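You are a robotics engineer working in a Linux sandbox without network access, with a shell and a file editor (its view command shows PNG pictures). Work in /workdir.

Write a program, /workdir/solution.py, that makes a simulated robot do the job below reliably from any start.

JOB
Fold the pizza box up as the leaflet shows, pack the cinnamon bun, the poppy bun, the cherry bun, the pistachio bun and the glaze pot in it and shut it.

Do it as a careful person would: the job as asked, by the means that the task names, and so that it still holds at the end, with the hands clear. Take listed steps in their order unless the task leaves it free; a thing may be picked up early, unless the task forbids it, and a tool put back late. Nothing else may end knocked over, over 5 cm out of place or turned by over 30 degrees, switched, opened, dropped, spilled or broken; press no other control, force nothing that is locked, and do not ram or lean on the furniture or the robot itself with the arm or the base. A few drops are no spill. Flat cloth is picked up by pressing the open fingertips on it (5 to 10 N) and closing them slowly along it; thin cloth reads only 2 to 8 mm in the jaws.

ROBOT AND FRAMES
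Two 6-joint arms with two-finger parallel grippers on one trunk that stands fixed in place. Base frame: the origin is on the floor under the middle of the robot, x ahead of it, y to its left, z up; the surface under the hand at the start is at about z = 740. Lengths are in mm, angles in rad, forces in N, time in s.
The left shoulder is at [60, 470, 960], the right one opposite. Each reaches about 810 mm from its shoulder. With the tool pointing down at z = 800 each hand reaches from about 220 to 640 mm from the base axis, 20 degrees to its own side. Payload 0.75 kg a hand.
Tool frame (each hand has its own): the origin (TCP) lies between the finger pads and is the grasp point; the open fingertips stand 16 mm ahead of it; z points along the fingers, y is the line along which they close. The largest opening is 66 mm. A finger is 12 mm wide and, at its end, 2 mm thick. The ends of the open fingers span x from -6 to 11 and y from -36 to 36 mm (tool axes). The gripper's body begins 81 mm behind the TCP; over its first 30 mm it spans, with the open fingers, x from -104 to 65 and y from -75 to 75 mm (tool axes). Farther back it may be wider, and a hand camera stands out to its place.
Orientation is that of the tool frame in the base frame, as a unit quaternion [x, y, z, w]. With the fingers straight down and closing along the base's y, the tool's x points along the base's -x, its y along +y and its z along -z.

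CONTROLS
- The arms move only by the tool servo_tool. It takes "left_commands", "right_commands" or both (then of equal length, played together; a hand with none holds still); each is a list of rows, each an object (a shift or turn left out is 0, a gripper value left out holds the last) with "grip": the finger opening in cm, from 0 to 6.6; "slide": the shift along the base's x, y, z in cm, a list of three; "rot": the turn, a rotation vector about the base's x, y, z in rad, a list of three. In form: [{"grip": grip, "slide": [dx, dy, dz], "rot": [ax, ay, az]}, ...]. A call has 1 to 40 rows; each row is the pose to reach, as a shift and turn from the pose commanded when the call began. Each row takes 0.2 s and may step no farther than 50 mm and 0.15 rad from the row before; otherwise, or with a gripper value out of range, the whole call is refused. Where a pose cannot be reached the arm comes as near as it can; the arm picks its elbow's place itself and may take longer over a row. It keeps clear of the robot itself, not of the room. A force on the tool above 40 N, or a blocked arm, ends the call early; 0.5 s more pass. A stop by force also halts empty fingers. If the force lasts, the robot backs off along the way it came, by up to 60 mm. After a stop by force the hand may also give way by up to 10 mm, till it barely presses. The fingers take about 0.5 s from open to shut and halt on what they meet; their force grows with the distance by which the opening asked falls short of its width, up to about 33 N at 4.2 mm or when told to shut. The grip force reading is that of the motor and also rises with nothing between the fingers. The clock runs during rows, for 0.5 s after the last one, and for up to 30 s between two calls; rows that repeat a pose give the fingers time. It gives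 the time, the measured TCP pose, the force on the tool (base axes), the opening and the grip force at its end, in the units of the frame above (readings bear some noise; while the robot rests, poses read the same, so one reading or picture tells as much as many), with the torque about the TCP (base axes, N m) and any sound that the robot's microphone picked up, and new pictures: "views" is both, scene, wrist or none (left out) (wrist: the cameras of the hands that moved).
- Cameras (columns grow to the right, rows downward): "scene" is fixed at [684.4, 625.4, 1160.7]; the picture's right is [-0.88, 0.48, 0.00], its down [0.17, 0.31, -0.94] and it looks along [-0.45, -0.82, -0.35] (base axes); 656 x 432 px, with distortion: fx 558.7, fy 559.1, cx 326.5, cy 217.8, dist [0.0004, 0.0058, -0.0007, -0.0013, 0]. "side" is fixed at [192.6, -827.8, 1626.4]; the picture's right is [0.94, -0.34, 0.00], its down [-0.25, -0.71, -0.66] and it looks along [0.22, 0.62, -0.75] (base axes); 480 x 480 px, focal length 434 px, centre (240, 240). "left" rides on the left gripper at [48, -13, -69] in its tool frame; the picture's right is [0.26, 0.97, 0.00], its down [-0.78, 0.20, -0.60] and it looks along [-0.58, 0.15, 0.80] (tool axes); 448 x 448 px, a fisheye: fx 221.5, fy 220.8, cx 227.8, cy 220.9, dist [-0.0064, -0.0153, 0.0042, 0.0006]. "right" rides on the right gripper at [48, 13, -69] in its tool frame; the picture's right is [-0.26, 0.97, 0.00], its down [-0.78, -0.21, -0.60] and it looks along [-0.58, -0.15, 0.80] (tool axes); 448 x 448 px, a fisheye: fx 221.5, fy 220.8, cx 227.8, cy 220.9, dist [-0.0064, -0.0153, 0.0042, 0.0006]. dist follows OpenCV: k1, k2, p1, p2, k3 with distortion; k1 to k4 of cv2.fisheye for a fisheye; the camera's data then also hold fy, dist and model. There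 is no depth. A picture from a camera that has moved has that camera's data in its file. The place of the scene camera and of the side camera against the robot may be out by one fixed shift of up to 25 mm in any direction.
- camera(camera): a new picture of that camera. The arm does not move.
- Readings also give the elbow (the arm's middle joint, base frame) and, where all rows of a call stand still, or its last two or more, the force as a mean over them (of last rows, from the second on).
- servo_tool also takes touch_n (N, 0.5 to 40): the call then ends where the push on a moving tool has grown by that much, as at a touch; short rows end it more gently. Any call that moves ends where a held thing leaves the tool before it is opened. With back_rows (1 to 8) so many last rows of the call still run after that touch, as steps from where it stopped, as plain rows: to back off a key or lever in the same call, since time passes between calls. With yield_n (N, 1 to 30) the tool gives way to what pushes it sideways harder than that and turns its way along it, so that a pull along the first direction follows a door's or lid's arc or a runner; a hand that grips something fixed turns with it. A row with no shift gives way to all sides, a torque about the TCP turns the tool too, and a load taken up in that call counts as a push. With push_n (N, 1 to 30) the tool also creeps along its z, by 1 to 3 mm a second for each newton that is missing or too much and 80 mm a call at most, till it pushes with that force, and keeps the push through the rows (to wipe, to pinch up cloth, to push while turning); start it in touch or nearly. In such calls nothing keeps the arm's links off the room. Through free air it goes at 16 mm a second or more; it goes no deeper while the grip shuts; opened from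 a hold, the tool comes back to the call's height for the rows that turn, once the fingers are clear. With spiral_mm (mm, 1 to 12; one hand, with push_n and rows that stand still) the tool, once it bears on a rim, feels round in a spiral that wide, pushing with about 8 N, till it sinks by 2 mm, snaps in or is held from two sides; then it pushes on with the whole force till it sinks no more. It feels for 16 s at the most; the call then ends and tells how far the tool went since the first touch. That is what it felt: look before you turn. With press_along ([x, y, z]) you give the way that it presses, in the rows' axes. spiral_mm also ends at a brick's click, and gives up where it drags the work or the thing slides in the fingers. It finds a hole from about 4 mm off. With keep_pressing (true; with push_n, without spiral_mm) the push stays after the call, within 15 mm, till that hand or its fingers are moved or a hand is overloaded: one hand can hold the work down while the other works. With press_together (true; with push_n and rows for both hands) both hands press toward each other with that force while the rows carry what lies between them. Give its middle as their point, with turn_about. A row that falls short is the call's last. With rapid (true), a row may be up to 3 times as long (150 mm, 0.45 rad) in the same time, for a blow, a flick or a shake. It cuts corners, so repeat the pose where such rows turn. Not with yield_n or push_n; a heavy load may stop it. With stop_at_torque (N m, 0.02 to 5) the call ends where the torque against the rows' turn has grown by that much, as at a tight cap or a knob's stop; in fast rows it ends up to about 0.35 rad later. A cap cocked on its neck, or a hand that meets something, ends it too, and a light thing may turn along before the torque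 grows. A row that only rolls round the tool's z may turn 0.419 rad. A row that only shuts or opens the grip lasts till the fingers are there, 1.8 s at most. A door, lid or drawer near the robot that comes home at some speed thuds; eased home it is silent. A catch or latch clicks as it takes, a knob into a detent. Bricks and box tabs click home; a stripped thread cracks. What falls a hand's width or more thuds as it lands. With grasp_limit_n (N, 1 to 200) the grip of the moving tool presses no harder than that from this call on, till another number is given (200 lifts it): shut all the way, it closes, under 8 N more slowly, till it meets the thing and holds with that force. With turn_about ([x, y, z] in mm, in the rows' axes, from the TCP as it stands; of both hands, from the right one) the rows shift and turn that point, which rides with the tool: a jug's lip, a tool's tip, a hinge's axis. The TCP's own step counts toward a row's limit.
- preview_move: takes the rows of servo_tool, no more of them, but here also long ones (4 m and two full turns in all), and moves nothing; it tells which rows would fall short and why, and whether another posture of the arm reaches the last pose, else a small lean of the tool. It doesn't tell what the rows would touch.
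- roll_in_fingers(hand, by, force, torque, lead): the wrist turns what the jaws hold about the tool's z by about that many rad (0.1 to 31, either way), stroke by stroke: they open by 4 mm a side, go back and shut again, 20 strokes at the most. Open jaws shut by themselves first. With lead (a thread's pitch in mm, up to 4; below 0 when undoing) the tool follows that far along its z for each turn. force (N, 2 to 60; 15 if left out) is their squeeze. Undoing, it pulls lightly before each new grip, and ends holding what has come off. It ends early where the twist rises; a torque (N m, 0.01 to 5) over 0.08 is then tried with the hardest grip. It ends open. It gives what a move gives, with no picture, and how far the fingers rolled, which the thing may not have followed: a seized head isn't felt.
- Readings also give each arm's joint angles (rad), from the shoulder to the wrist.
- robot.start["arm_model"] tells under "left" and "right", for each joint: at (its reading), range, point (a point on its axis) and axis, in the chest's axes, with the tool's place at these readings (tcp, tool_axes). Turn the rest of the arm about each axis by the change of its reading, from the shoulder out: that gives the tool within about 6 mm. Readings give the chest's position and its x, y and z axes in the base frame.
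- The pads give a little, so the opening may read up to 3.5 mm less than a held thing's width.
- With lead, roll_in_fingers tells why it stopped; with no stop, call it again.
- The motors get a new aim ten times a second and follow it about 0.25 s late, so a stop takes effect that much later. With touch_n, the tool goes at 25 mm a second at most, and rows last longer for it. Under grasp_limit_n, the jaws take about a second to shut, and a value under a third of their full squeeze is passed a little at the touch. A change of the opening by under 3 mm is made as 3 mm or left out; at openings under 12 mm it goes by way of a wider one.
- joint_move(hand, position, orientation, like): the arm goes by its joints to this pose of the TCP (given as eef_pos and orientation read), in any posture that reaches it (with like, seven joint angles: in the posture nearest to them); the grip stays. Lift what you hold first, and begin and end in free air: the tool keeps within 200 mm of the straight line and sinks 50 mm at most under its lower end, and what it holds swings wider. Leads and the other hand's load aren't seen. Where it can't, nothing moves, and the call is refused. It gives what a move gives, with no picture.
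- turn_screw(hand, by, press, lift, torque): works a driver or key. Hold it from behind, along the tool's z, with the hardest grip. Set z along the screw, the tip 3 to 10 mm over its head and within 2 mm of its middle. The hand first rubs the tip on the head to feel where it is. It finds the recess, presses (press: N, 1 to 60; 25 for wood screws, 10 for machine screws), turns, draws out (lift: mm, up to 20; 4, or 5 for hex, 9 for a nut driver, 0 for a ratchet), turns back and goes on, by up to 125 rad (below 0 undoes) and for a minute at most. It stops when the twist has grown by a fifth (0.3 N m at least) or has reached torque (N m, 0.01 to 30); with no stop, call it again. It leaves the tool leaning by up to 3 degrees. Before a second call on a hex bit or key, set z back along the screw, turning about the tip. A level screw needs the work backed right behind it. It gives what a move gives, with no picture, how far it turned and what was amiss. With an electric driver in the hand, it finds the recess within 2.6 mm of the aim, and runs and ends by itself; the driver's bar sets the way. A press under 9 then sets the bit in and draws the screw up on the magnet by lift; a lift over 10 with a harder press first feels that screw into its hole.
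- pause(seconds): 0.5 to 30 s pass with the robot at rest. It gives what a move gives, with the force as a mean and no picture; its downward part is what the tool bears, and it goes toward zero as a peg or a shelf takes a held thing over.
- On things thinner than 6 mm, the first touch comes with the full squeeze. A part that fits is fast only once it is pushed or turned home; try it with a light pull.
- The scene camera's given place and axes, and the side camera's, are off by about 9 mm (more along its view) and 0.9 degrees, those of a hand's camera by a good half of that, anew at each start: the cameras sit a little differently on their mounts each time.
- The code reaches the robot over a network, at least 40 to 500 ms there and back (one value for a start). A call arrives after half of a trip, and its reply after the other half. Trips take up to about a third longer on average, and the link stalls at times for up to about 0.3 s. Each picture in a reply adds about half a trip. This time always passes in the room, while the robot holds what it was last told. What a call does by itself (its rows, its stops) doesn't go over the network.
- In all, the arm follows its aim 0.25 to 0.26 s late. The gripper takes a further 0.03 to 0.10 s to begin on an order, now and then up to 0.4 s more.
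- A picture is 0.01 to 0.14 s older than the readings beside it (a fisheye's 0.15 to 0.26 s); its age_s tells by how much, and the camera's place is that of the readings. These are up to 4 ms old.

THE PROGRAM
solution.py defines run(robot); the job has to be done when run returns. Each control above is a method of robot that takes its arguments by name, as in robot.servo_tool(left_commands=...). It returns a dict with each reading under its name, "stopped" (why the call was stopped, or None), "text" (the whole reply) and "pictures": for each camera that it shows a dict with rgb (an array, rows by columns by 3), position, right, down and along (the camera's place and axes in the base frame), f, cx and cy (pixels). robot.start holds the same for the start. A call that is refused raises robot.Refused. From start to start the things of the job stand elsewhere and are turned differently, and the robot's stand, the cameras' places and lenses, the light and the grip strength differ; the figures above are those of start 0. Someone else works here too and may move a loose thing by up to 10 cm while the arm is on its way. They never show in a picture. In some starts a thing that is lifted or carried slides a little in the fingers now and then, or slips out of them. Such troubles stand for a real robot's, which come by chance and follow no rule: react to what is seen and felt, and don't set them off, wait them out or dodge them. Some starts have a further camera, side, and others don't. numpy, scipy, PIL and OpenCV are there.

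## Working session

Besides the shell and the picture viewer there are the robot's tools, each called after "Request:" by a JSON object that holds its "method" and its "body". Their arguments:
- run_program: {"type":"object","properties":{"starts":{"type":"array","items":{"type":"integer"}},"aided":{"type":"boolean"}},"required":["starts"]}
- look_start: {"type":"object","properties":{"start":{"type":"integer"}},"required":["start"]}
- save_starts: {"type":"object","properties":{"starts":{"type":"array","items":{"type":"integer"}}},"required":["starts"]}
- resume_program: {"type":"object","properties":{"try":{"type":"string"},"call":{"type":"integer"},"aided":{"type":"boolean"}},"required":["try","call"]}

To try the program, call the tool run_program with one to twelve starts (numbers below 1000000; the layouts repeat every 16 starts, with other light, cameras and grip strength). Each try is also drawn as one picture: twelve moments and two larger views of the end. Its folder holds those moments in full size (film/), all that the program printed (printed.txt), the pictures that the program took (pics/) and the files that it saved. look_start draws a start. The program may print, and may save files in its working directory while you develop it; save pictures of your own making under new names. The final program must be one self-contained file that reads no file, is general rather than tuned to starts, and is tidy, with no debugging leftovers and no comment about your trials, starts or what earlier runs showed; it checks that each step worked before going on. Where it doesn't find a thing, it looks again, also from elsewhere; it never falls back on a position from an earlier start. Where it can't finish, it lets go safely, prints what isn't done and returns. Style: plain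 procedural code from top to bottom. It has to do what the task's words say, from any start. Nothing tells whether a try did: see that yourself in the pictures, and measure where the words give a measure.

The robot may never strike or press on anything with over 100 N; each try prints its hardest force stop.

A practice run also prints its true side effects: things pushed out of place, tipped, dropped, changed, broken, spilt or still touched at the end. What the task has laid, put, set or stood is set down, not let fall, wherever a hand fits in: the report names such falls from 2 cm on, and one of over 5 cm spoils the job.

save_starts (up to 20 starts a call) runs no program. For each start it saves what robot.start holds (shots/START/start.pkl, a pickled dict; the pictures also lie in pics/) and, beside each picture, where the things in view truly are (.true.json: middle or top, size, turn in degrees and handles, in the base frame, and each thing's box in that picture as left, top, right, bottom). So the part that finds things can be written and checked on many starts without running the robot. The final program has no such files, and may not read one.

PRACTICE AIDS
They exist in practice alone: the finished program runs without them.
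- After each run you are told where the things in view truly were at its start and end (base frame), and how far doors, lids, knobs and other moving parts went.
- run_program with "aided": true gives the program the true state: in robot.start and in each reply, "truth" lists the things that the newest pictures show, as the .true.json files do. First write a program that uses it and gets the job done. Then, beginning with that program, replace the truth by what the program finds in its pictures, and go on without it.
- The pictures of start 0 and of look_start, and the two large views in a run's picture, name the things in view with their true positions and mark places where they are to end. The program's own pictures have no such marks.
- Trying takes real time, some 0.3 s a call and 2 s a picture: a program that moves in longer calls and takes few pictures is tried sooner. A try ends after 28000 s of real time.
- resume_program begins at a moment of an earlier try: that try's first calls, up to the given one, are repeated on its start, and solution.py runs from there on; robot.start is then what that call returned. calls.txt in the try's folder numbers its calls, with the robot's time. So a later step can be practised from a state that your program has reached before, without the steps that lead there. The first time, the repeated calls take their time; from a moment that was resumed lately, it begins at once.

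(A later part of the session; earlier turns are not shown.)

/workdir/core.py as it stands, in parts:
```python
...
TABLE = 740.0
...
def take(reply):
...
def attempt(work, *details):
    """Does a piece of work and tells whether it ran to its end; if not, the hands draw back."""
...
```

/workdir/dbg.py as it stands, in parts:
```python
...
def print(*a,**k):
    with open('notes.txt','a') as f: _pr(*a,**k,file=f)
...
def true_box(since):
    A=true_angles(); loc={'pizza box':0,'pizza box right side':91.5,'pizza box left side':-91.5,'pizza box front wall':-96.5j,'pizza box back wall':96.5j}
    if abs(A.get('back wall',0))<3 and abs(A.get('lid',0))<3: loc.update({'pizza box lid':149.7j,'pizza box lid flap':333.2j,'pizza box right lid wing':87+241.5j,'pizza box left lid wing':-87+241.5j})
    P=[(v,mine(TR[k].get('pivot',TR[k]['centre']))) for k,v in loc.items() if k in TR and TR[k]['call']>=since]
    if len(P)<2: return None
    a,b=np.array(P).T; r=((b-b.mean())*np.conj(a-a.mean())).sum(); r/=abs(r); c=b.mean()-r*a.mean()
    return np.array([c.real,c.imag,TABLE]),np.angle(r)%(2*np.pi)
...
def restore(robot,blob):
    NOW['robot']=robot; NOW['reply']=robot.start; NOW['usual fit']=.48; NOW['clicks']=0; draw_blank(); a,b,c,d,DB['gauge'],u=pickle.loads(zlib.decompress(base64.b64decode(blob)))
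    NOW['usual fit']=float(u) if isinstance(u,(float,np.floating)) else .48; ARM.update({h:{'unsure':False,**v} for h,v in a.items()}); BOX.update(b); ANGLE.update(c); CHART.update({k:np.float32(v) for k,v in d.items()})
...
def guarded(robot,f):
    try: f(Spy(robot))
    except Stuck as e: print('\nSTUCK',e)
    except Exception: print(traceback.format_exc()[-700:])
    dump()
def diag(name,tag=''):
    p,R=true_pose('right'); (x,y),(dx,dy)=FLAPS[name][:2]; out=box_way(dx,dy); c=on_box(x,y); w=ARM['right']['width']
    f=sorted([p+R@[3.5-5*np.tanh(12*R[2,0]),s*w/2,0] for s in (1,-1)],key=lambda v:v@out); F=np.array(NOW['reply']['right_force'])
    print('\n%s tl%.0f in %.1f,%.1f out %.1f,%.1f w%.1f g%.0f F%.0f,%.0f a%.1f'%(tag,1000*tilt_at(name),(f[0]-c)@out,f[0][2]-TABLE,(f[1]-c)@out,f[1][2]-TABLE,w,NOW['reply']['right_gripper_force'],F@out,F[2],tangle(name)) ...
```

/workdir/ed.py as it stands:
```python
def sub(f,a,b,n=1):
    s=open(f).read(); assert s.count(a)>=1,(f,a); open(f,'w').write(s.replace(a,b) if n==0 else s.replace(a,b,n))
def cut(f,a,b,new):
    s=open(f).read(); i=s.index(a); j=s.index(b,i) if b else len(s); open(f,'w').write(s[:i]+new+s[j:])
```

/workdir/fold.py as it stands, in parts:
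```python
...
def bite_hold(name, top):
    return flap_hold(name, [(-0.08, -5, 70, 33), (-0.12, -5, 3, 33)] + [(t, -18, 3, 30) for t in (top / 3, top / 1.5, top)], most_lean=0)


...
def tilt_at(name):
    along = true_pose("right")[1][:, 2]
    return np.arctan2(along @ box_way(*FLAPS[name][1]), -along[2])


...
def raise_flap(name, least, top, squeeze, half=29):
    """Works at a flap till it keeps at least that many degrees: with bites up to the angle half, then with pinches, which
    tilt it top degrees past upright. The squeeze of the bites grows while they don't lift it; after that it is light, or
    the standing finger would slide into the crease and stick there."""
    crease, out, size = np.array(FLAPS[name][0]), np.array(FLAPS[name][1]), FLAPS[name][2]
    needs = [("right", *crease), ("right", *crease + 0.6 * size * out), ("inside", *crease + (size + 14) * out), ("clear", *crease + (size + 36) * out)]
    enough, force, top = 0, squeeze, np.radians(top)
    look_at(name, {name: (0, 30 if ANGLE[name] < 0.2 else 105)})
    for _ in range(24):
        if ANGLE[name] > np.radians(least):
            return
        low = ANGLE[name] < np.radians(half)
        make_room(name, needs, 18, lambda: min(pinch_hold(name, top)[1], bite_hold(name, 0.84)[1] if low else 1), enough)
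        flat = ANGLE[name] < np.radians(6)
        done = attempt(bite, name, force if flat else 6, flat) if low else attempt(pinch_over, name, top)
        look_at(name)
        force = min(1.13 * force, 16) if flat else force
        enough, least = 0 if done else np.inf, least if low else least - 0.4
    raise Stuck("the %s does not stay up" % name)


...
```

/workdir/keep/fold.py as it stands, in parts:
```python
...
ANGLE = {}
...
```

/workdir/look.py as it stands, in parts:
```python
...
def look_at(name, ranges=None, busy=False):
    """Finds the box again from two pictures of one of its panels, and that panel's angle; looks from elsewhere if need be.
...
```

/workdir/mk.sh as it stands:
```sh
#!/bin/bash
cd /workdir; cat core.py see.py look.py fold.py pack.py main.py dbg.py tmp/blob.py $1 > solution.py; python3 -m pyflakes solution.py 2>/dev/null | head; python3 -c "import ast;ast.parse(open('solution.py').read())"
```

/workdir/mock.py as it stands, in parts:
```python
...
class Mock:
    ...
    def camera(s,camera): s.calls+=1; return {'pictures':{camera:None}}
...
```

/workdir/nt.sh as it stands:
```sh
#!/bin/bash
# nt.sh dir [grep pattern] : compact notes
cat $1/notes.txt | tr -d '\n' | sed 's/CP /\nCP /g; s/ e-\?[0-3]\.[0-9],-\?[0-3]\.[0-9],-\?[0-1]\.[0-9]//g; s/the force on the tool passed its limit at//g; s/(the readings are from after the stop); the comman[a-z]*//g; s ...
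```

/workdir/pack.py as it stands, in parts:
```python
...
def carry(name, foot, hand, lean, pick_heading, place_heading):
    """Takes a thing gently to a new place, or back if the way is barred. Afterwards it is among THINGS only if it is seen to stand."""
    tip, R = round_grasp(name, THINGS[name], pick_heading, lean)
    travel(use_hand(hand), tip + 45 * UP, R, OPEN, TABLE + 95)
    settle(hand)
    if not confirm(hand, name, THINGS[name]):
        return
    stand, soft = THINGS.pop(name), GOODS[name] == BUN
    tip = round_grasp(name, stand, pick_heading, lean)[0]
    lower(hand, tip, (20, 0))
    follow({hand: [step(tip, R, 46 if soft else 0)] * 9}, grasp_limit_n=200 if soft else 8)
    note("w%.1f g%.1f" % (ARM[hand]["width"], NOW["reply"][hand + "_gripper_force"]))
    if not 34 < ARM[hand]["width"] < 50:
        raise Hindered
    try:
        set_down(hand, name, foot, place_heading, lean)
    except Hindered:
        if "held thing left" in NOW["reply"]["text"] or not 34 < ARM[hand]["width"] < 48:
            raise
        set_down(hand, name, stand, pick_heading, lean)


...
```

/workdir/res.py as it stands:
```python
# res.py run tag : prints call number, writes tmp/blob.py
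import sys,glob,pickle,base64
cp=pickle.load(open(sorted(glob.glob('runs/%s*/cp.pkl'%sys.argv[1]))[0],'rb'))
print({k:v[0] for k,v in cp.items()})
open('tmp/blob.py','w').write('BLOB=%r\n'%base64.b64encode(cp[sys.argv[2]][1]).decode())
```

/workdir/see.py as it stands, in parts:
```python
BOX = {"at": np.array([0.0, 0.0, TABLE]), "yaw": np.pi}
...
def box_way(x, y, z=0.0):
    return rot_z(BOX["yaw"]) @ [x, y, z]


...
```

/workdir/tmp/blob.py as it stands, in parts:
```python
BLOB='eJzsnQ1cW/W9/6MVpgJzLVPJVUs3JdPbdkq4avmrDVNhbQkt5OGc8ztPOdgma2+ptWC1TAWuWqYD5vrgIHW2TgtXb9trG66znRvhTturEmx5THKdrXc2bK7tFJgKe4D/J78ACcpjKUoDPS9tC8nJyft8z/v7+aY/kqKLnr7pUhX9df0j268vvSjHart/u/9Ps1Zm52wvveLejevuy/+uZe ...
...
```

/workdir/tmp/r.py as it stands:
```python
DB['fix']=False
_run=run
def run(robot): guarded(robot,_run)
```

```bash
cd /workdir && cat runs/084_start132/notes.txt; sed -n 925,947p runs/080_start132/calls.txt | tr '\n' ';'
```

```text
[che l 0.113 l0.15] (array([373.1,  37.8, 743. ]), 'left', 0.15, np.float64(7.838310973612451), np.float64(5.482116483420105))
(0.86 1.0,0.8)che:1,1,0 w46.1 g0.5 13 [503. 147. 809.] [508.0, 142.0, 816.0] 46.1
15 [490. 134. 821.] [495.0, 129.0, 827.0] 46.1
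17 [473. 117. 822.] [479.0, 113.0, 827.0] 46.1
19 [457. 103. 822.] [462.0, 100.0, 827.0] 46.1
21 [441.  86. 823.] [447.0, 84.0, 829.0] 46.1
23 [424.  72. 823.] [431.0, 70.0, 828.0] 46.1
25 [405.  59. 821.] [413.0, 57.0, 828.0] 46.1
27 [384.  45. 823.] [393.0, 44.0, 828.0] 46.1
29 [371.  37. 817.] [380.0, 34.0, 823.0] 46.1
(0.82 0.0,-3.2)che:-0,-0,0 925 2030.0 s camera;926 2031.4 s servo_tool;927 2032.5 s servo_tool;928 2033.6 s servo_tool;929 2034.7 s servo_tool;930 2035.8 s servo_tool;931 2036.9 s servo_tool;932 2039.6 s servo_tool;933 2047.5 s servo_tool;934 2048.6 s servo_tool;935 2049.7 s servo_tool;936 2050.8 s servo_tool;937 2052.3 s servo_tool;938 2053.4 s servo_tool;939 2054.5 s servo_tool;940 2055.7 s servo_tool;941 2056.9 s servo_tool;942 2058.6 s servo_tool;943 2060.1 s servo_tool;944 2061.2 s servo_tool;945 2062.5 s pause;946 2062.7 s camera;947 2069.3 s servo_tool;
```

```bash
cd /workdir && python3 - <<'E'
from ed import *
sub('fold.py','''    enough, force, top = 0, squeeze, np.radians(top)''','''    enough, effort, top = 0, 1.0, np.radians(top)''')
sub('fold.py','''        flat = ANGLE[name] < np.radians(6)
        done = attempt(bite, name, force if flat else 6, flat) if low else attempt(pinch_over, name, top)
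        look_at(name)
        force = min(1.13 * force, 16) if flat else force
''','''        before, flat = ANGLE[name], ANGLE[name] < np.radians(6)
        done = attempt(bite, name, effort * (squeeze if flat else 6), flat) if low else attempt(pinch_over, name, top)
        look_at(name)
        effort = 1.0 if ANGLE[name] > (np.radians(6) if flat else before + 0.05) else min(1.13 * effort, 1.45)
''')
sub('fold.py','''The squeeze of the bites grows while they don't lift it; after that it is light, or
    the standing finger would slide into the crease and stick there."""''','''The bites squeeze harder while they don't lift it. Once it is off the table they
    squeeze lightly, or the standing finger would slide into the crease and stick there."""''')
sub('pack.py','46 if soft else 0','43 if soft else 0')
E
: > tmp/blob.py; ./mk.sh tmp/r.py; python3 mock.py 078_start103 | tail -1 | cut -c1-600
```

```text
END layout 7 calls 702 t 1349 cpu 23 box [330. -78. 740.] 180
```

Request:
{"method": "run_program", "body": {"starts": [116,123,155,148,128,129], "aided": true}}

```text
start 116: the program ran to its end; ended at 2140 s after 1019 calls; force stops 0; side effects: none; picture: runs/085_start116/film.png
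truly, at the start (base frame, mm): pizza box middle [489.0, -118.0, 741.0], turned -175.0 degrees; cinnamon bun middle [387.0, 153.0, 762.0]; pizza box inside top [489.0, -120.0, 743.0], turned -175.0 degrees; poppy bun middle [383.0, 243.0, 762.0]; cherry bun middle [477.0, 157.0, 762.0]; pistachio bun middle [472.0, 247.0, 762.0]; glaze pot middle [567.0, 161.0, 764.0], turned -87.0 degrees; pizza box right front ear middle [362.0, -5.0, 741.0], turned to -0.0 degrees (shut 90.0, open 0.0); pizza box right side middle [372.0, -127.0, 741.0], turned to 0.0 degrees (shut 90.0, open 0.0); pizza box front wall middle [479.0, 5.0, 741.0], turned to -0.0 degrees (shut 90.0, open 0.0); pizza box wall top middle [477.0, 35.0, 741.0], turned to -0.0 degrees (shut 90.0, open 0.0); pizza box inner wall middle [475.0, 64.0, 741.0], turned to 0.0 degrees (shut 90.0, open 0.0); pizza box right back ear middle [381.0, -249.0, 741.0], turned to 0.0 degrees (shut 90.0, open 0.0); dark serving board middle [474.0, 202.0, 745.0], turned -87.0 degrees; pizza box back wall middle [499.0, -241.0, 741.0], turned to -0.0 degrees (shut 90.0, open 0.0); pizza box left front ear middle [597.0, 14.0, 741.0], turned to -0.0 degrees (shut 90.0, open 0.0)
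truly, at the end (base frame, mm): pizza box middle [336.0, 13.0, 741.0], turned -179.0 degrees; cinnamon bun middle [295.0, -29.0, 755.0]; pizza box inside top [336.0, 11.0, 743.0], turned -179.0 degrees; poppy bun middle [380.0, -29.0, 755.0]; cherry bun middle [377.0, 62.0, 755.0]; pistachio bun middle [294.0, 63.0, 755.0]; glaze pot middle [336.0, 6.0, 757.0], turned -146.0 degrees; dark serving board middle [476.0, 208.0, 745.0], turned -89.0 degrees; pizza box wall top middle [334.0, 106.0, 795.0], turned to 79.9 degrees (shut 90.0, open 0.0); pizza box front wall middle [334.0, 109.0, 768.0], turned to 89.6 degrees (shut 90.0, open 0.0); pizza box left front ear middle [396.0, 107.0, 768.0], turned to 89.6 degrees (shut 90.0, open 0.0); pizza box inner wall middle [334.0, 102.0, 770.0], turned to 99.2 degrees (shut 90.0, open 0.0); pizza box lid flap middle [334.0, 99.0, 766.0], turned to 88.7 degrees (shut 90.0, open 0.0); pizza box right front ear middle [272.0, 105.0, 768.0], turned to 89.6 degrees (shut 90.0, open 0.0); pizza box lid middle [336.0, 8.0, 791.0], turned to 91.6 degrees (shut 90.0, open 0.0); dark trug handle middle [725.0, 440.0, 748.0], turned -90.0 degrees
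truly, parts that move: pizza box right front ear turns from 90 (shut) to 0 (open) degrees: -0 at the start, -7.3 to 144.7 on the way, 89.6 at the end; pizza box right side turns from 90 (shut) to 0 (open) degrees: 0 at the start, 0 to 139.6 on the way, 89.5 at the end; pizza box front wall turns from 90 (shut) to 0 (open) degrees: -0 at the start, -0.1 to 91.5 on the way, 89.6 at the end; pizza box wall top turns from 90 (shut) to 0 (open) degrees: -0 at the start, -0 to 95.3 on the way, 79.9 at the end; pizza box inner wall turns from 90 (shut) to 0 (open) degrees: 0 at the start, -3.4 to 107.2 on the way, 99.2 at the end; pizza box right back ear turns from 90 (shut) to 0 (open) degrees: 0 at the start, -7.6 to 145.1 on the way, 91 at the end; pizza box back wall turns from 90 (shut) to 0 (open) degrees: -0 at the start, -0.3 to 90.5 on the way, 90.5 at the end; pizza box left front ear turns from 90 (shut) to 0 (open) degrees: -0 at the start, -11.1 to 142.9 on the way, 89.6 at the end

start 123: the program ran to its end; ended at 1926 s after 912 calls; force stops 0; side effects: none; picture: runs/085_start123/film.png
truly, at the start (base frame, mm): pizza box middle [360.0, -155.0, 741.0], turned -167.0 degrees; cinnamon bun middle [324.0, 124.0, 762.0]; pizza box inside top [361.0, -157.0, 743.0], turned -167.0 degrees; poppy bun middle [311.0, 213.0, 762.0]; cherry bun middle [414.0, 137.0, 762.0]; pistachio bun middle [400.0, 226.0, 762.0]; glaze pot middle [502.0, 150.0, 764.0], turned -82.0 degrees; pizza box front wall middle [332.0, -35.0, 741.0], turned to -0.0 degrees (shut 90.0, open 0.0); pizza box wall top middle [325.0, -6.0, 741.0], turned to -0.0 degrees (shut 90.0, open 0.0); pizza box inner wall middle [319.0, 23.0, 741.0], turned to 0.0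 degrees (shut 90.0, open 0.0); pizza box right front ear middle [217.0, -63.0, 741.0], turned to -0.0 degrees (shut 90.0, open 0.0); pizza box right side middle [245.0, -182.0, 741.0], turned to 0.0 degrees (shut 90.0, open 0.0); pizza box left front ear middle [447.0, -9.0, 741.0], turned to -0.0 degrees (shut 90.0, open 0.0); pizza box left side middle [475.0, -128.0, 741.0], turned to 0.0 degrees (shut 90.0, open 0.0); pizza box back wall middle [388.0, -275.0, 741.0], turned to -0.0 degrees (shut 90.0, open 0.0); dark serving board middle [407.0, 182.0, 745.0], turned -82.0 degrees
truly, at the end (base frame, mm): pizza box middle [295.0, -15.0, 747.0], turned 179.0 degrees; cinnamon bun middle [257.0, -57.0, 758.0]; pizza box inside top [295.0, -17.0, 748.0], turned 179.0 degrees; poppy bun middle [338.0, -57.0, 758.0]; cherry bun middle [342.0, 30.0, 762.0]; pistachio bun middle [257.0, 32.0, 762.0]; glaze pot middle [297.0, -17.0, 763.0], turned -143.0 degrees; dark serving board middle [407.0, 182.0, 745.0], turned -82.0 degrees; pizza box wall top middle [298.0, 75.0, 805.0], turned to 82.1 degrees (shut 90.0, open 0.0); box leaflet middle [684.0, -439.0, 873.0], turned -109.0 degrees; pizza box front wall middle [298.0, 80.0, 779.0], turned to 89.5 degrees (shut 90.0, open 0.0); pizza box left front ear middle [360.0, 75.0, 779.0], turned to 89.6 degrees (shut 90.0, open 0.0); pizza box inner wall middle [298.0, 73.0, 779.0], turned to 97.1 degrees (shut 90.0, open 0.0); pizza box lid flap middle [298.0, 70.0, 776.0], turned to 88.7 degrees (shut 90.0, open 0.0); pizza box right front ear middle [235.0, 78.0, 779.0], turned to 89.6 degrees (shut 90.0, open 0.0); dark trug handle middle [675.0, 440.0, 748.0], turned -90.0 degrees
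truly, parts that move: pizza box front wall turns from 90 (shut) to 0 (open) degrees: -0 at the start, -0.1 to 91.1 on the way, 89.5 at the end; pizza box wall top turns from 90 (shut) to 0 (open) degrees: -0 at the start, -0 to 107.9 on the way, 82.1 at the end; pizza box inner wall turns from 90 (shut) to 0 (open) degrees: 0 at the start, -3.6 to 108.4 on the way, 97.1 at the end; pizza box right front ear turns from 90 (shut) to 0 (open) degrees: -0 at the start, -6.7 to 143.9 on the way, 89.6 at the end; pizza box right side turns from 90 (shut) to 0 (open) degrees: 0 at the start, 0 to 139.3 on the way, 89.5 at the end; pizza box left front ear turns from 90 (shut) to 0 (open) degrees: -0 at the start, -9.5 to 142.7 on the way, 89.6 at the end; pizza box left side turns from 90 (shut) to 0 (open) degrees: 0 at the start, 0 to 140.7 on the way, 89.5 at the end; pizza box back wall turns from 90 (shut) to 0 (open) degrees: -0 at the start, -0.3 to 90.4 on the way, 90.4 at the end

start 155: the program ran to its end; ended at 2063 s after 955 calls; force stops 0; side effects: none; picture: runs/085_start155/film.png
truly, at the start (base frame, mm): pizza box middle [360.0, -155.0, 741.0], turned -167.0 degrees; cinnamon bun middle [324.0, 124.0, 762.0]; pizza box inside top [361.0, -157.0, 743.0], turned -167.0 degrees; poppy bun middle [312.0, 213.0, 762.0]; cherry bun middle [414.0, 137.0, 762.0]; pistachio bun middle [400.0, 225.0, 762.0]; glaze pot middle [502.0, 150.0, 764.0], turned -82.0 degrees; dark serving board middle [407.0, 181.0, 745.0], turned -82.0 degrees; pizza box front wall middle [332.0, -35.0, 741.0], turned to -0.0 degrees (shut 90.0, open 0.0); pizza box wall top middle [325.0, -6.0, 741.0], turned to -0.0 degrees (shut 90.0, open 0.0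); pizza box inner wall middle [319.0, 23.0, 741.0], turned to 0.0 degrees (shut 90.0, open 0.0); pizza box right front ear middle [217.0, -63.0, 741.0], turned to -0.0 degrees (shut 90.0, open 0.0); pizza box left front ear middle [447.0, -9.0, 741.0], turned to -0.0 degrees (shut 90.0, open 0.0); pizza box right side middle [245.0, -182.0, 741.0], turned to 0.0 degrees (shut 90.0, open 0.0); pizza box left side middle [475.0, -128.0, 741.0], turned to 0.0 degrees (shut 90.0, open 0.0); pizza box back wall middle [388.0, -275.0, 741.0], turned to -0.0 degrees (shut 90.0, open 0.0)
truly, at the end (base frame, mm): pizza box middle [306.0, -34.0, 741.0], turned 179.0 degrees; cinnamon bun middle [268.0, -84.0, 755.0]; pizza box inside top [306.0, -36.0, 743.0], turned 179.0 degrees; poppy bun middle [352.0, -86.0, 755.0]; cherry bun middle [351.0, 9.0, 755.0]; pistachio bun middle [266.0, 9.0, 755.0]; glaze pot middle [307.0, -39.0, 757.0], turned -143.0 degrees; dark serving board middle [407.0, 181.0, 745.0], turned -82.0 degrees; box leaflet middle [685.0, -440.0, 873.0], turned -109.0 degrees; pizza box wall top middle [308.0, 59.0, 795.0], turned to 81.6 degrees (shut 90.0, open 0.0); pizza box front wall middle [308.0, 63.0, 768.0], turned to 89.5 degrees (shut 90.0, open 0.0); pizza box back wall middle [305.0, -131.0, 768.0], turned to 90.4 degrees (shut 90.0, open 0.0); pizza box left back ear middle [368.0, -128.0, 768.0], turned to 90.0 degrees (shut 90.0, open 0.0); pizza box left front ear middle [370.0, 58.0, 768.0], turned to 89.6 degrees (shut 90.0, open 0.0); pizza box inner wall middle [308.0, 56.0, 769.0], turned to 97.5 degrees (shut 90.0, open 0.0); pizza box right front ear middle [245.0, 60.0, 768.0], turned to 89.6 degrees (shut 90.0, open 0.0)
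truly, parts that move: pizza box front wall turns from 90 (shut) to 0 (open) degrees: -0 at the start, -0.1 to 91.1 on the way, 89.5 at the end; pizza box wall top turns from 90 (shut) to 0 (open) degrees: -0 at the start, -0 to 102.8 on the way, 81.6 at the end; pizza box inner wall turns from 90 (shut) to 0 (open) degrees: 0 at the start, -3.3 to 109.1 on the way, 97.5 at the end; pizza box right front ear turns from 90 (shut) to 0 (open) degrees: -0 at the start, -8.6 to 144.3 on the way, 89.6 at the end; pizza box left front ear turns from 90 (shut) to 0 (open) degrees: -0 at the start, -10.7 to 145 on the way, 89.6 at the end; pizza box right side turns from 90 (shut) to 0 (open) degrees: 0 at the start, 0 to 140.2 on the way, 89.5 at the end; pizza box left side turns from 90 (shut) to 0 (open) degrees: 0 at the start, 0 to 141.2 on the way, 89.5 at the end; pizza box back wall turns from 90 (shut) to 0 (open) degrees: -0 at the start, -0.9 to 90.4 on the way, 90.4 at the end

start 148: the program ran to its end; ended at 296 s after 127 calls; force stops 0; side effects: bun box is still touched; bun box right side is still touched; picture: runs/085_start148/film.png
truly, at the start (base frame, mm): pizza box middle [489.0, -118.0, 741.0], turned -175.0 degrees; cinnamon bun middle [387.0, 153.0, 762.0]; pizza box inside top [489.0, -120.0, 743.0], turned -175.0 degrees; poppy bun middle [383.0, 243.0, 762.0]; cherry bun middle [477.0, 157.0, 762.0]; pistachio bun middle [472.0, 246.0, 762.0]; glaze pot middle [567.0, 161.0, 764.0], turned -87.0 degrees; dark serving board middle [475.0, 202.0, 745.0], turned -87.0 degrees; pizza box right side middle [371.0, -127.0, 741.0], turned to 0.0 degrees (shut 90.0, open 0.0); pizza box right front ear middle [362.0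, -5.0, 741.0], turned to -0.0 degrees (shut 90.0, open 0.0); pizza box inner wall middle [475.0, 64.0, 741.0], turned to 0.0 degrees (shut 90.0, open 0.0); pizza box wall top middle [477.0, 35.0, 741.0], turned to -0.0 degrees (shut 90.0, open 0.0); pizza box right back ear middle [381.0, -250.0, 741.0], turned to 0.0 degrees (shut 90.0, open 0.0); pizza box front wall middle [479.0, 5.0, 741.0], turned to -0.0 degrees (shut 90.0, open 0.0); pizza box back wall middle [499.0, -241.0, 741.0], turned to -0.0 degrees (shut 90.0, open 0.0); pizza box left front ear middle [597.0, 13.0, 741.0], turned to -0.0 degrees (shut 90.0, open 0.0)
truly, at the end (base frame, mm): pizza box middle [406.0, -551.0, 1004.0], turned 154.0 degrees; cinnamon bun middle [387.0, 153.0, 762.0]; pizza box inside top [405.0, -550.0, 1006.0], turned 154.0 degrees; poppy bun middle [383.0, 243.0, 762.0]; cherry bun middle [477.0, 157.0, 762.0]; pistachio bun middle [472.0, 246.0, 762.0]; glaze pot middle [567.0, 161.0, 764.0], turned -87.0 degrees; pizza box right side middle [316.0, -502.0, 946.0], turned to 16.0 degrees (shut 90.0, open 0.0); pizza box right front ear middle [396.0, -453.0, 866.0], turned to -0.0 degrees (shut 90.0, open 0.0); pizza box right back ear middle [240.0, -545.0, 1030.0], turned to 14.6 degrees (shut 90.0, open 0.0); pizza box front wall middle [485.0, -501.0, 924.0], turned to 0.3 degrees (shut 90.0, open 0.0); pizza box back wall middle [326.0, -595.0, 1087.0], turned to 12.2 degrees (shut 90.0, open 0.0); pizza box wall top middle [505.0, -489.0, 905.0], turned to 0.0 degrees (shut 90.0, open 0.0); pizza box inner wall middle [524.0, -477.0, 886.0], turned to 0.0 degrees (shut 90.0, open 0.0); pizza box left side middle [496.0, -595.0, 1067.0], turned to -1.3 degrees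 (shut 90.0, open 0.0); pizza box right lid wing middle [206.0, -650.0, 1022.0], turned to -25.8 degrees (shut 90.0, open 0.0)
truly, parts that move: pizza box right side turns from 90 (shut) to 0 (open) degrees: 0 at the start, 0 to 62.8 on the way, 16 at the end; pizza box right front ear turns from 90 (shut) to 0 (open) degrees: -0 at the start, -0 to -0 on the way, -0 at the end; pizza box inner wall turns from 90 (shut) to 0 (open) degrees: 0 at the start, 0 to 0 on the way, 0 at the end; pizza box wall top turns from 90 (shut) to 0 (open) degrees: -0 at the start, -0 to -0 on the way, 0 at the end; pizza box right back ear turns from 90 (shut) to 0 (open) degrees: 0 at the start, 0 to 32 on the way, 14.6 at the end; pizza box front wall turns from 90 (shut) to 0 (open) degrees: -0 at the start, -0 to 0.3 on the way, 0.3 at the end; pizza box back wall turns from 90 (shut) to 0 (open) degrees: -0 at the start, -15 to 37.7 on the way, 12.2 at the end; pizza box left front ear turns from 90 (shut) to 0 (open) degrees: -0 at the start, -0 to 0.2 on the way, 0.2 at the end

start 128: the program ran to its end; ended at 2300 s after 1019 calls; force stops 0; side effects: none; picture: runs/085_start128/film.png
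truly, at the start (base frame, mm): pizza box middle [431.0, -176.0, 741.0], turned -175.0 degrees; cinnamon bun middle [328.0, 72.0, 762.0]; pizza box inside top [431.0, -178.0, 743.0], turned -175.0 degrees; poppy bun middle [294.0, 155.0, 762.0]; cherry bun middle [412.0, 106.0, 762.0]; pistachio bun middle [377.0, 189.0, 762.0]; glaze pot middle [495.0, 140.0, 764.0], turned -68.0 degrees; dark serving board middle [394.0, 148.0, 745.0], turned -68.0 degrees; pizza box right front ear middle [302.0, -65.0, 741.0], turned to -0.0 degrees (shut 90.0, open 0.0); pizza box inner wall middle [414.0, 5.0, 741.0], turned to 0.0 degrees (shut 90.0, open 0.0); pizza box right side middle [313.0, -187.0, 741.0], turned to 0.0 degrees (shut 90.0, open 0.0); pizza box wall top middle [416.0, -24.0, 741.0], turned to -0.0 degrees (shut 90.0, open 0.0); pizza box front wall middle [419.0, -54.0, 741.0], turned to -0.0 degrees (shut 90.0, open 0.0); dark trug handle middle [675.0, 390.0, 748.0], turned -90.0 degrees; pizza box left front ear middle [537.0, -43.0, 741.0], turned to -0.0 degrees (shut 90.0, open 0.0); pizza box right back ear middle [325.0, -309.0, 741.0], turned to 0.0 degrees (shut 90.0, open 0.0)
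truly, at the end (base frame, mm): pizza box middle [303.0, -85.0, 741.0], turned 178.0 degrees; cinnamon bun middle [261.0, -124.0, 755.0]; pizza box inside top [303.0, -87.0, 743.0], turned 178.0 degrees; poppy bun middle [340.0, -124.0, 755.0]; cherry bun middle [340.0, -39.0, 755.0]; pistachio bun middle [256.0, -44.0, 755.0]; glaze pot middle [301.0, -85.0, 757.0], turned -114.0 degrees; dark serving board middle [394.0, 148.0, 745.0], turned -68.0 degrees; pizza box left back ear middle [362.0, -181.0, 768.0], turned to 90.0 degrees (shut 90.0, open 0.0); pizza box back wall middle [300.0, -181.0, 768.0], turned to 90.4 degrees (shut 90.0, open 0.0); pizza box right back ear middle [238.0, -176.0, 768.0], turned to 90.0 degrees (shut 90.0, open 0.0); box leaflet middle [708.0, -505.0, 873.0], turned -93.0 degrees; dark trug handle middle [675.0, 390.0, 748.0], turned -90.0 degrees; pizza box wall top middle [307.0, 8.0, 795.0], turned to 81.3 degrees (shut 90.0, open 0.0); pizza box lid middle [303.0, -90.0, 792.0], turned to 91.3 degrees (shut 90.0, open 0.0); pizza box front wall middle [307.0, 12.0, 768.0], turned to 89.5 degrees (shut 90.0, open 0.0)
truly, parts that move: pizza box right front ear turns from 90 (shut) to 0 (open) degrees: -0 at the start, -8.1 to 146.8 on the way, 89.6 at the end; pizza box inner wall turns from 90 (shut) to 0 (open) degrees: 0 at the start, -3.5 to 108.9 on the way, 97.8 at the end; pizza box right side turns from 90 (shut) to 0 (open) degrees: 0 at the start, 0 to 140 on the way, 89.4 at the end; pizza box wall top turns from 90 (shut) to 0 (open) degrees: -0 at the start, -0.1 to 98.7 on the way, 81.3 at the end; pizza box front wall turns from 90 (shut) to 0 (open) degrees: -0 at the start, -0.1 to 91.6 on the way, 89.5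 at the end; pizza box left front ear turns from 90 (shut) to 0 (open) degrees: -0 at the start, -11 to 141.2 on the way, 89.6 at the end; pizza box right back ear turns from 90 (shut) to 0 (open) degrees: 0 at the start, -8.3 to 144.8 on the way, 90 at the end; pizza box right lid wing turns from 90 (shut) to 0 (open) degrees: 0 at the start, 0 to 146.3 on the way, 88 at the end

start 129: the program ran to its end; ended at 2287 s after 932 calls; force stops 0; side effects: none; picture: runs/085_start129/film.png
truly, at the start (base frame, mm): pizza box middle [346.0, -193.0, 741.0], turned 179.0 degrees; cinnamon bun middle [338.0, 108.0, 762.0]; pizza box inside top [346.0, -194.0, 743.0], turned 179.0 degrees; poppy bun middle [342.0, 198.0, 762.0]; cherry bun middle [428.0, 104.0, 762.0]; pistachio bun middle [432.0, 194.0, 762.0]; glaze pot middle [518.0, 100.0, 764.0], turned -92.0 degrees; pizza box front wall middle [349.0, -69.0, 741.0], turned to -0.0 degrees (shut 90.0, open 0.0); pizza box wall top middle [349.0, -40.0, 741.0], turned to -0.0 degrees (shut 90.0, open 0.0); pizza box inner wall middle [350.0, -10.0, 741.0], turned to 0.0 degrees (shut 90.0, open 0.0); pizza box right front ear middle [231.0, -68.0, 741.0], turned to -0.0 degrees (shut 90.0, open 0.0); pizza box left front ear middle [467.0, -73.0, 741.0], turned to -0.0 degrees (shut 90.0, open 0.0); pizza box right side middle [228.0, -190.0, 741.0], turned to 0.0 degrees (shut 90.0, open 0.0); pizza box left side middle [464.0, -195.0, 741.0], turned to 0.0 degrees (shut 90.0, open 0.0); dark serving board middle [430.0, 149.0, 745.0], turned -92.0 degrees; pizza box back wall middle [344.0, -316.0, 741.0], turned to -0.0 degrees (shut 90.0, open 0.0)
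truly, at the end (base frame, mm): pizza box middle [299.0, -54.0, 741.0], turned -179.0 degrees; cinnamon bun middle [261.0, -95.0, 755.0]; pizza box inside top [299.0, -55.0, 743.0], turned -179.0 degrees; poppy bun middle [342.0, -98.0, 755.0]; cherry bun middle [338.0, -5.0, 755.0]; pistachio bun middle [257.0, -7.0, 755.0]; glaze pot middle [299.0, -51.0, 757.0], turned -137.0 degrees; dark serving board middle [430.0, 149.0, 745.0], turned -92.0 degrees; pizza box back wall middle [300.0, -150.0, 768.0], turned to 90.4 degrees (shut 90.0, open 0.0); pizza box left back ear middle [362.0, -146.0, 768.0], turned to 90.0 degrees (shut 90.0, open 0.0); pizza box wall top middle [297.0, 40.0, 795.0], turned to 81.9 degrees (shut 90.0, open 0.0); pizza box right back ear middle [238.0, -148.0, 768.0], turned to 90.0 degrees (shut 90.0, open 0.0); dark trug handle middle [675.0, 440.0, 748.0], turned -90.0 degrees; pizza box front wall middle [297.0, 43.0, 768.0], turned to 89.5 degrees (shut 90.0, open 0.0); pizza box left front ear middle [359.0, 41.0, 768.0], turned to 89.6 degrees (shut 90.0, open 0.0); pizza box inner wall middle [297.0, 36.0, 769.0], turned to 97.2 degrees (shut 90.0, open 0.0)
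truly, parts that move: pizza box front wall turns from 90 (shut) to 0 (open) degrees: -0 at the start, -0.1 to 91.2 on the way, 89.5 at the end; pizza box wall top turns from 90 (shut) to 0 (open) degrees: -0 at the start, -0 to 97 on the way, 81.9 at the end; pizza box inner wall turns from 90 (shut) to 0 (open) degrees: 0 at the start, -3.2 to 107.7 on the way, 97.2 at the end; pizza box right front ear turns from 90 (shut) to 0 (open) degrees: -0 at the start, -11.5 to 144.3 on the way, 89.6 at the end; pizza box left front ear turns from 90 (shut) to 0 (open) degrees: -0 at the start, -11.3 to 143.7 on the way, 89.6 at the end; pizza box right side turns from 90 (shut) to 0 (open) degrees: 0 at the start, 0 to 141.6 on the way, 89.5 at the end; pizza box left side turns from 90 (shut) to 0 (open) degrees: 0 at the start, 0 to 141.5 on the way, 89.5 at the end; pizza box back wall turns from 90 (shut) to 0 (open) degrees: -0 at the start, -0.6 to 90.4 on the way, 90.4 at the end
```

```bash
cd /workdir && ./nt.sh runs/085_start148 | cut -c1-900; echo; ./nt.sh runs/085_start123 | cut -c1-1100;  for s in 116 155 128 129; do echo "== $s"; ./nt.sh runs/085_start$s "CP (raise|roll|close)" | cut -c1-1100; done
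```

```text
CAL gauge [-7.1  6.1] 0.6 
CP raise_sides call 56 t=132 box 482,-111 y185 |rs 0(0) [room -7,-0.10>40 to 438,-210 y185] | g0.8 c-8 t-6=35 |rs 17(15) c-9 t-2=63 |rs 17(33) f6/7 e2.1,61.2,70.1 |rs 17(33) f22/7 e124.2,-102.7,37.1 SHORT ['stopped in row 16 (right hand): the arm was blocked (upper arm on something outside); the commanded pose is now the measured one'] |rs 17(15) f19/7 e21.5,-149.7,-93.6 Stopped, as the box is not to be seen. Not done: raising the sides, turning the ears in, rolling the front wall over, folding the lid's wings and flap, packing the buns and the pot, shutting the box.

CAL gauge [ 7.2 -3.1] -0.5 
CP raise_sides call 56 t=131 box 367,-158 y193 |rs -0(0) [room -5,-0.11>-0 to 384,-162 y193] | [room -2,-0.01>0 to 384,-162 y193] | [room -3,-0.01>0 to 384,-162 y193] | g0.5 c-0 t-14=16 |rs 17(16) [room -2,0.11] c-1 t1=80 |rs 44(44) [room -11,0.12>4 to 384,-162 y192] | [room -3,0.12] r2.3=87 o=139 |rs 82(82) |ls 1(1) [room -2,0.09>41 to 378,-192 y180] | g0.5 c-1 t-15=11 |ls 11(11) c-1 t-1=72 |ls 39(39) r2.3=88 o=141 |ls 84(83) 
CP turn_ears_in call 226 t=485 box 360,-193 y182 |rfe -12(-1) [room 48,-0.01>51 to 378,-192 y180] | e144/83 |rfe 85(85) rs 80(81) |lfe -1(-1) e143/84 |lfe 86(84) ls 83(82) |lbe -2(-1) e144/83 |lbe 83(85) ls 83(82) |rbe 1(-1) e146/82 |rbe 83(86) rs 81(81) 
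CP roll_front call 333 t=702 box 377,-192 y180 |wt 1(-0) [room 24,-1.00>44 to 354,-258 y180] | g0.7 c-0 t1=28/14 |wt 10(10) c-1 t1=56/13 |wt 29(30) c-2 t-16=108/9 |wt 62(63) 
CP roll call 403 t=872 box 352,-269 y179 [room -72,-1.00>42 to 348,-132 y180] | CAL | w2.10/62/1 64/41/-4 34/58/1 F-1:46/58/1 F5:65/58/1 F6:87/58/1 F-5:88/56/1 F6:88/59/1 F5:89/62/4 F6:91/67/8 F12:91/68/23 F16:91/65/37 F6:89/97/52 F-0:89/97/62 w22.0 g17:89/96/64 w21.8 g17:89/96/64 w21.8 g17:89/95/65 w21.7 g17:89/95/65 w21.6 g17:89/95/66 w21.6 g17:89/94/66 S w21.8 z17.8 F20 89/94/67 [] w19.9 g19:89/82/85 w15.3 g11:89/73/99 w11.6 g7:90/70/107 w8.8 g9:90/72/108 S w8.8 z7.6 F17 90/81/100 ['click, click'] |fw 92(90) 
CP raise_lid_flaps call 510 t=1111 box 346,-128 y180 |f 1(0) g0.2 c-1 t-15=17 |f 18(17) c-1 t-15=112 |f 64(63) r2.1=90 o=142 |f 84(84) |rw 2(0) [room -30,-0.42>42 to 462,-108 y168] | g0.4 c-0 t-15=19 |rw 20(19) c-1 t-15=114 ~ |rw 61(62) r2.1=89 o=146 |rw 87(86) |lw 2(0) g0.2 c-0 t-15=10 |lw 13(10) c-0 t2=80 |lw 42(43) r2.3=87 o=146 |lw 88(86) |f 84(84) [room 47,0.12>4 to 306,-42 y180] | f86/7 [room 5,0.12] 
CP pack call 699 t=1550 box 306,-43 y179 {0.80 }che:-3,0,-0 {0.76 }pis:-3,1,-0 {0.76 }pop:-3,-1,-0  [cin l 0.111 l0.15] . w41.6 g0.9 .  [pop l 0.110 l-0.30] (0.84 -0.4,1.7)pop:-4,1,-0 w41.3 g0.2 .  [che l 0.113 l0.15] . w43.2 g0.1 .  [pis l 0.116 l0.15] . w43.2 g0.8 .  [gla l 0.119 l0.00] . w40.0 g7.8 . | f94/2 <0.76>cin:1,-2,0 <0.71>pop:-1,-1,0 <0.69>che:1,-0,0 <0.77>pis:0,-1,0 <0.95>gla:0,-1,-0 
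CP close_box call 853 t=1799 box 305,-43 y179 | f91/2 lift:0/10/84/86/84 |bw 20(0) l 1(-2) 118:0/28/84/86/85 L3 L2 L2:0/44/84/86/85 L2 L2 L2:0/61/84/87/87 L2 L2 L2:0/81/103/88/88 out:0/85/94/88/88 press:0/92/89/88/88 off:0/92/89/88/88 sight [  7.   6.   8.   9. -16.] |l 83(92) e0.3,-6.2,-0.0 
CP end call 911 t=1923 box 304,-23 y178 
== 116
CP raise_sides call 58 t=146 box 481,-110 y185 |rs -0(0) [room -9,-0.10>40 to 438,-210 y185] | g0.2 c-1 t-14=12 |rs 13(12) c-2 t2=70 |rs 40(38) r3.0=82 o=140 |rs 84(82) |ls 0(1) [room -6,-0.12>41 to 420,-210 y180] | g-0.4 g1.3 c-1 t-13=5 |ls 5(5) g0.3 c-1 t-12=14 |ls 13(14) c-1 t-5=64 |ls 35(34) r2.2=89 o=141 |ls 83(83) f88/7 
CP roll_front call 306 t=681 box 385,-215 y181 |wt 1(-0) [room 46,-0.01>62 to 378,-270 y180] | g0.5 c-0 t-15=1/-1 |wt 1(0) g0.6 c-0 t-14=3/-2 |wt 2(1) g-0.3 g1.0 c-0 t-14=7/-1 |wt 7(6) c-1 t-4=45/11 |wt 20(21) c-1 t-17=95/10 ~ |wt 54(54) 
CP roll call 415 t=933 box 377,-304 y180 [room -114,-1.00>44 to 360,-126 y180] | CAL | w2.20/54/1 66/38/-3 36/52/1 F0:48/52/1 F5:68/52/1 F6:90/51/1 F-4:87/50/1 F4:88/54/2 F5:92/56/4 F9:91/57/14 F12:91/54/38 F13:91/44/66 F5:88/92/58 F-2:89/94/67 w20.9 g21:89/90/72 w20.6 g21:89/90/73 w20.4 g20:89/89/75 w18.0 g20:89/82/85 w16.6 g16:89/78/91 w16.1 g16:89/77/92 S w16.1 z12.2 F16 89/75/95 [] ~ w16.9 g2:90/70/107 ~ w12.6 g0:90/73/106 w9.8 g2:90/74/105 S w9.0 z19.6 F15 90/80/100 ['click, click'] |fw 91(90) 
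CP raise_lid_flaps call 537 t=1166 box 360,-128 y180 |f 2(0) g-0.1 g0.7 c-2 t-12=10 |f 10(10) c-1 t2=77 |f 43(43) r2.0=89 o=142 |f 85(84) |rw 3(0) [room -26,-0.27>44 to 402,-360 y186] | g0.7 c-3 t-13=17 |rw 19(17) c-3 t4=83 |rw 47(46) r2.2=88 o=146 |rw 86(86) |lw 1(1) [room 74,0.01>40 to 384,-414 y198] | g0.7 c-0 t-15=0 |lw 1(0) g1.9 c-9 t-13=7 |lw 7(7) c-1 t-7=54 |lw 32(32) r2.2=89 o=147 |lw 87(87) |f 85(84) f104/2 [room 34,-1.00>6 to 318,0 y180] | f91/2 e0.4,4.3,-0.3 [room 0,0.12] 
CP close_box call 921 t=1913 box 318,0 y179 | f95/2 lift:0/10/84/86/85 |bw 15(0) l 9(-2) f86/7 118:0/30/84/85/86 L2 L2 L2:0/45/84/85/86 L1 L1 L5:0/60/84/87/87 L14 sight [66. 66. 70. 74. 73.] |bw 43(45) l 20(30) f61/7 e-6.9,-4.0,-1.0 |bw 43(45) l 20(30) f67/7 e-6.4,-3.8,-0.9 |bw 57(45) l 12(30) f106/2 118:45/46/84/86/87 L2 L1 L2:45/50/84/86/87 L3 L2 L3:45/62/90/87/87 L2 L12 L3:45/80/106/88/88 out:45/82/96/88/88 press:45/92/89/88/88 off:45/92/89/88/88 sight [ 11.  10.   9.  11. -23.] |l 86(92) 
== 155
CP raise_sides call 58 t=136 box 367,-158 y193 |rs -0(0) [room -5,-0.11>-15 to 390,-144 y193] | [room -13,0.05>-13 to 402,-150 y192] | [room -12,0.12] g0.9 c-8 t-6=36 |rs 16(16) [room -17,0.12>-9 to 402,-150 y190] | [room -11,0.11] c-3 t2=74 |rs 42(41) [room -14,0.12>2 to 384,-162 y191] | [room -1,0.12] r1.9=88 o=140 |rs 84(83) |ls 1(0) [room -0,0.10>41 to 378,-198 y180] | g0.3 c-1 t-13=16 |ls 17(16) c-1 t-0=80 |ls 45(44) r1.9=90 o=141 |ls 84(83) 
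CP roll_front call 334 t=740 box 363,-200 y181 |wt 1(-0) [room 29,-0.05>46 to 330,-240 y180] | g0.0 g1.4 c-1 t0=27/15 |wt 10(9) c-1 t1=55/13 |wt 27(27) c-3 t-17=103/7 |wt 58(58) 
CP roll call 401 t=905 box 329,-255 y180 [room -51,-1.00>40 to 324,-138 y180] | CAL | w1.9-0/58/0 65/39/-3 35/57/1 F-1:48/57/1 F6:67/57/1 F6:90/53/1 F-6:88/52/1 F4:89/56/1 F5:91/59/3 F5:91/65/8 F11:91/64/27 F13:91/57/52 F5:89/97/50 ~ F-5:89/97/62 w19.4 g19:89/90/73 w17.9 g32:89/86/78 w17.9 g31:89/85/80 w17.5 g30:89/84/81 w17.1 g29:89/83/82 w16.7 g28:89/82/84 S w17.1 z19.7 F18 89/82/85 [] w17.5 g8:89/84/82 w15.6 g18:89/80/88 w13.7 g18:89/74/97 w12.2 g33:89/72/100 w11.4 g33:90/71/103 w9.1 g28:90/69/109 S w8.7 z21.7 F19 90/80/100 ['click, click'] |fw 92(90) 
CP raise_lid_flaps call 524 t=1166 box 324,-140 y179 |f 1(0) g0.6 c-2 t-15=20 |f 19(20) c-1 t-5=101 |f 57(57) r1.9=90 o=142 |f 85(84) |rw 2(0) [room -54,-0.63>41 to 438,-96 y174] | g0.1 g1.7 c-0 t-13=22 |rw 23(22) c-1 t-17=119 |rw 64(64) r1.9=90 o=146 |rw 88(87) |lw 3(1) g-0.3 g-0.2 g1.8 c-0 t-13=20 |lw 21(20) c-2 t0=92 |lw 52(52) r1.9=89 o=145 |lw 86(86) |f 85(84) [room 30,0.12>4 to 312,-42 y180] | f85/7 [room 6,0.12] 
CP close_box call 895 t=1924 box 312,-42 y179 | f88/7 lift:0/8/84/86/82 |bw 22(0) l -0(-2) 118:0/28/84/86/83 L2 L2 L3:0/44/84/86/85 L3 L2 L3:0/62/85/87/87 L3 L2 L3:0/80/107/88/88 out:0/82/96/88/88 press:0/92/89/88/88 off:0/92/89/88/88 sight [  7.   9.   8.   8. -13.] |l 86(92) 
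== 128
CP raise_sides call 56 t=132 box 429,-171 y186 |rs -0(0) [room -7,0.12>42 to 396,-234 y186] | g0.5 c-1 t-13=17 |rs 19(17) c-8 t2=72 |rs 41(40) r1.8=88 o=140 |rs 83(82) |ls 0(1) g-0.5 g0.5 c-1 t-14=15 |ls 16(15) c-2 t-5=65 |ls 36(34) r1.8=90 o=141 |ls 84(83) 
CP roll_front call 280 t=643 box 396,-233 y188 |wt 1(-0) g-0.5 g0.5 c-0 t0=27/14 |wt 10(9) c-1 t-0=54/12 |wt 26(26) c-2 t-17=99/10 |wt 57(57) 
CP roll call 340 t=808 box 400,-251 y187 [room -75,-1.00>25 to 336,-168 y168] | CAL | w1.8-0/58/0 66/37/-4 36/54/1 F-1:50/54/1 F6:68/54/1 F6:89/54/1 F-9:92/53/1 F4:91/58/1 F5:90/60/2 F8:92/65/8 F12:92/62/25 F18:91/62/31 F5:88/87/54 F2:89/97/62 w20.4 g20:89/95/66 w19.8 g31:89/92/70 w19.5 g30:89/91/71 w19.2 g29:89/91/72 w19.2 g28:89/90/73 w18.9 g28:89/89/74 S w18.9 z21.6 F20 89/88/76 [] w17.4 g7:89/76/94 w14.7 g12:89/73/100 w11.4 g9:90/70/107 w8.7 g10:90/71/109 S w9.0 z6.0 F16 90/80/100 ['click, click'] |fw 92(90) f87/7 
CP raise_lid_flaps call 454 t=1068 box 332,-167 y168 |f 2(0) [room -25,0.11>42 to 330,-168 y180] | g-0.6 g0.2 c0 t-12=19 |f 19(19) c-1 t-16=111 |f 63(62) r1.8=90 o=143 |f 86(85) |rw 1(0) [room -57,-0.54>48 to 414,-384 y180] | g1.2 c-3 t-1=47 |rw 24(24) f96/2 c-2 t-17=118 |rw 65(66) r1.8=91 o=146 |rw 86(87) |lw 3(0) [room 13,-0.10>41 to 354,-420 y192] | f96/2 [room 42,0.04>41 to 354,-420 y192] | f97/2 [room 44,0.04>41 to 354,-420 y192] | f96/2 g0.9 c-2 t-14=14 |lw 15(14) [room 50,0.04>47 to 348,-420 y192] | f98/2 [room 51,0.04>47 to 348,-420 y192] | f99/2 [room 49,0.04>47 to 348,-420 y192] | f97/2 c-0 t0=86 |lw 50(48) [room 55,0.04>51 to 342,-420 y192] | f99/2 [room 53,0.04>51 to 342,-420 y192] | f99/2 [room 52,0.04>51 to 342,-420 y192] | f99/2 r1.8=89 o=147 |lw 87(87) |f 85(84) f98/2 [room 58,-1.00>4 to 300,-90 y180] | f101/2 [room 2,0.12] 
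CP close_box call 960 t=2162 box 301,-84 y179 | f92/2 lift:0/9/84/86/84 |bw 21(0) l 1(-2) f98/2 e0.8,-4.6,0.1 118:0/27/84/86/85 L3 L4 L3:0/43/84/86/85 L4 L2 L3:0/61/84/87/87 L3 L3 L3:0/79/104/88/88 out:0/81/96/88/88 press:0/91/89/88/88 off:0/91/89/88/88 sight [  7.   4.  10.   5. -18.] |l 86(91) 
== 129
CP raise_sides call 56 t=147 box 351,-191 y179 |rs 0(0) [room -16,-0.40>46 to 408,-204 y179] | g0.4 c-4 t-15=16 |rs 18(16) c-3 t2=75 |rs 43(42) r1.9=89 o=142 |rs 85(84) |ls 1(0) g1.0 c-1 t-13=13 |ls 14(13) c-0 t-3=68 |ls 37(35) r1.9=90 o=142 |ls 84(84) f86/7 
CP roll_front call 271 t=685 box 395,-205 y177 |wt 1(-0) [room 26,-1.00>88 to 372,-270 y180] | g1.0 c-4 t-1=25/14 |wt 9(8) c-1 t-5=48/12 |wt 23(23) c-2 t3=72/12 |wt 39(40) r2.4=78/10 o=94/10 |wt 55(55) 
CP roll call 354 t=926 box 376,-312 y182 [room -121,-1.00>41 to 342,-150 y168] | CAL | w1.9-0/57/-0 67/36/-3 36/54/1 F-1:47/54/1 F7:68/54/1 F6:90/52/1 F-6:89/51/1 F4:87/59/1 F5:91/58/4 F7:91/64/11 F10:91/62/28 F5:90/66/49 F5:89/97/54 ~ F-6:89/97/63 w20.4 g19:89/91/71 w18.7 g29:89/86/78 w18.0 g27:89/84/81 w17.5 g25:89/83/83 w17.0 g24:89/81/86 w16.8 g22:89/80/88 S w16.3 z19.9 F17 89/78/91 [] ~ w15.4 g4:89/77/92 w14.9 g9:89/77/92 w13.0 g17:89/74/98 w9.8 g15:90/70/108 S w8.9 z23.6 F18 90/81/99 ['click, click'] |fw 92(90) 
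CP raise_lid_flaps call 472 t=1212 box 338,-156 y168 |f 2(0) f86/7 [room -22,0.12>47 to 336,-156 y180] | g0.2 c0 t-13=20 |f 20(20) c-0 t-17=115 |f 66(65) r1.9=90 o=142 |f 85(84) |rw 1(0) [room -49,-0.46>46 to 438,-96 y180] | g1.5 c-6 t-11=18 |rw 20(18) c-7 t3=79 |rw 44(44) r1.9=89 o=146 |rw 87(86) |lw 2(0) [room 23,0.03>43 to 420,-102 y168] | g0.3 c-0 t-14=13 |lw 15(13) c1 t1=85 |lw 48(48) r1.9=89 o=146 |lw 87(86) |f 85(84) [room 37,0.12>4 to 300,-54 y180] | f87/7 [room -5,0.12>4 to 300,-54 y180] | f90/2 [room 4,0.12] 
CP close_box call 874 t=2141 box 300,-57 y181 | f92/2 lift:0/9/84/86/84 |bw 20(0) l 1(-2) f96/2 118:0/27/84/86/84 L1 L2 L2:0/44/84/86/85 L1 L2 L3:0/62/85/87/87 L3 L3 L3:0/81/103/88/88 out:0/82/95/88/88 press:0/92/89/88/88 off:0/92/89/88/88 sight [  9.   4.   8.   9. -18.] |l 85(92) 
```

```bash
cd /workdir && python3 res.py 085_start148 raise_sides && cat > tmp/e.py <<'E'
DB['fix']=False
_follow=follow
def go(robot):
    global follow
    restore(robot,BLOB); take(robot.start); name='right side'
    def follow(paths,**o):
        p=paths.get('right',[]); low=p and p[0][0][2]<TABLE+25 and any(s[3] is not None for s in p) and abs(tilt_at(name))<0.15 and 'bite' in [f.name for f in traceback.extract_stack()]
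        if not low: return _follow(paths,**o)
        n=3 if len(p)==9 else 2 if len(p)==6 else 99
        for i in range(0,len(p),n):
            _follow({'right':p[i:i+n]},**o)
            robot.camera(camera='right'); diag(name,'%d'%DB['calls']); tb=true_box(DB['calls'])
            if tb: print('box',((BOX['at']-tb[0])@box_way(1,0)).round(1),end='')
    raise_flap(name,25,52,11)
    print(bite_hold(name,np.radians(48)))
def run(robot): guarded(robot,go)
E
./mk.sh tmp/e.py
```

```text
{'raise_sides': 56}
```

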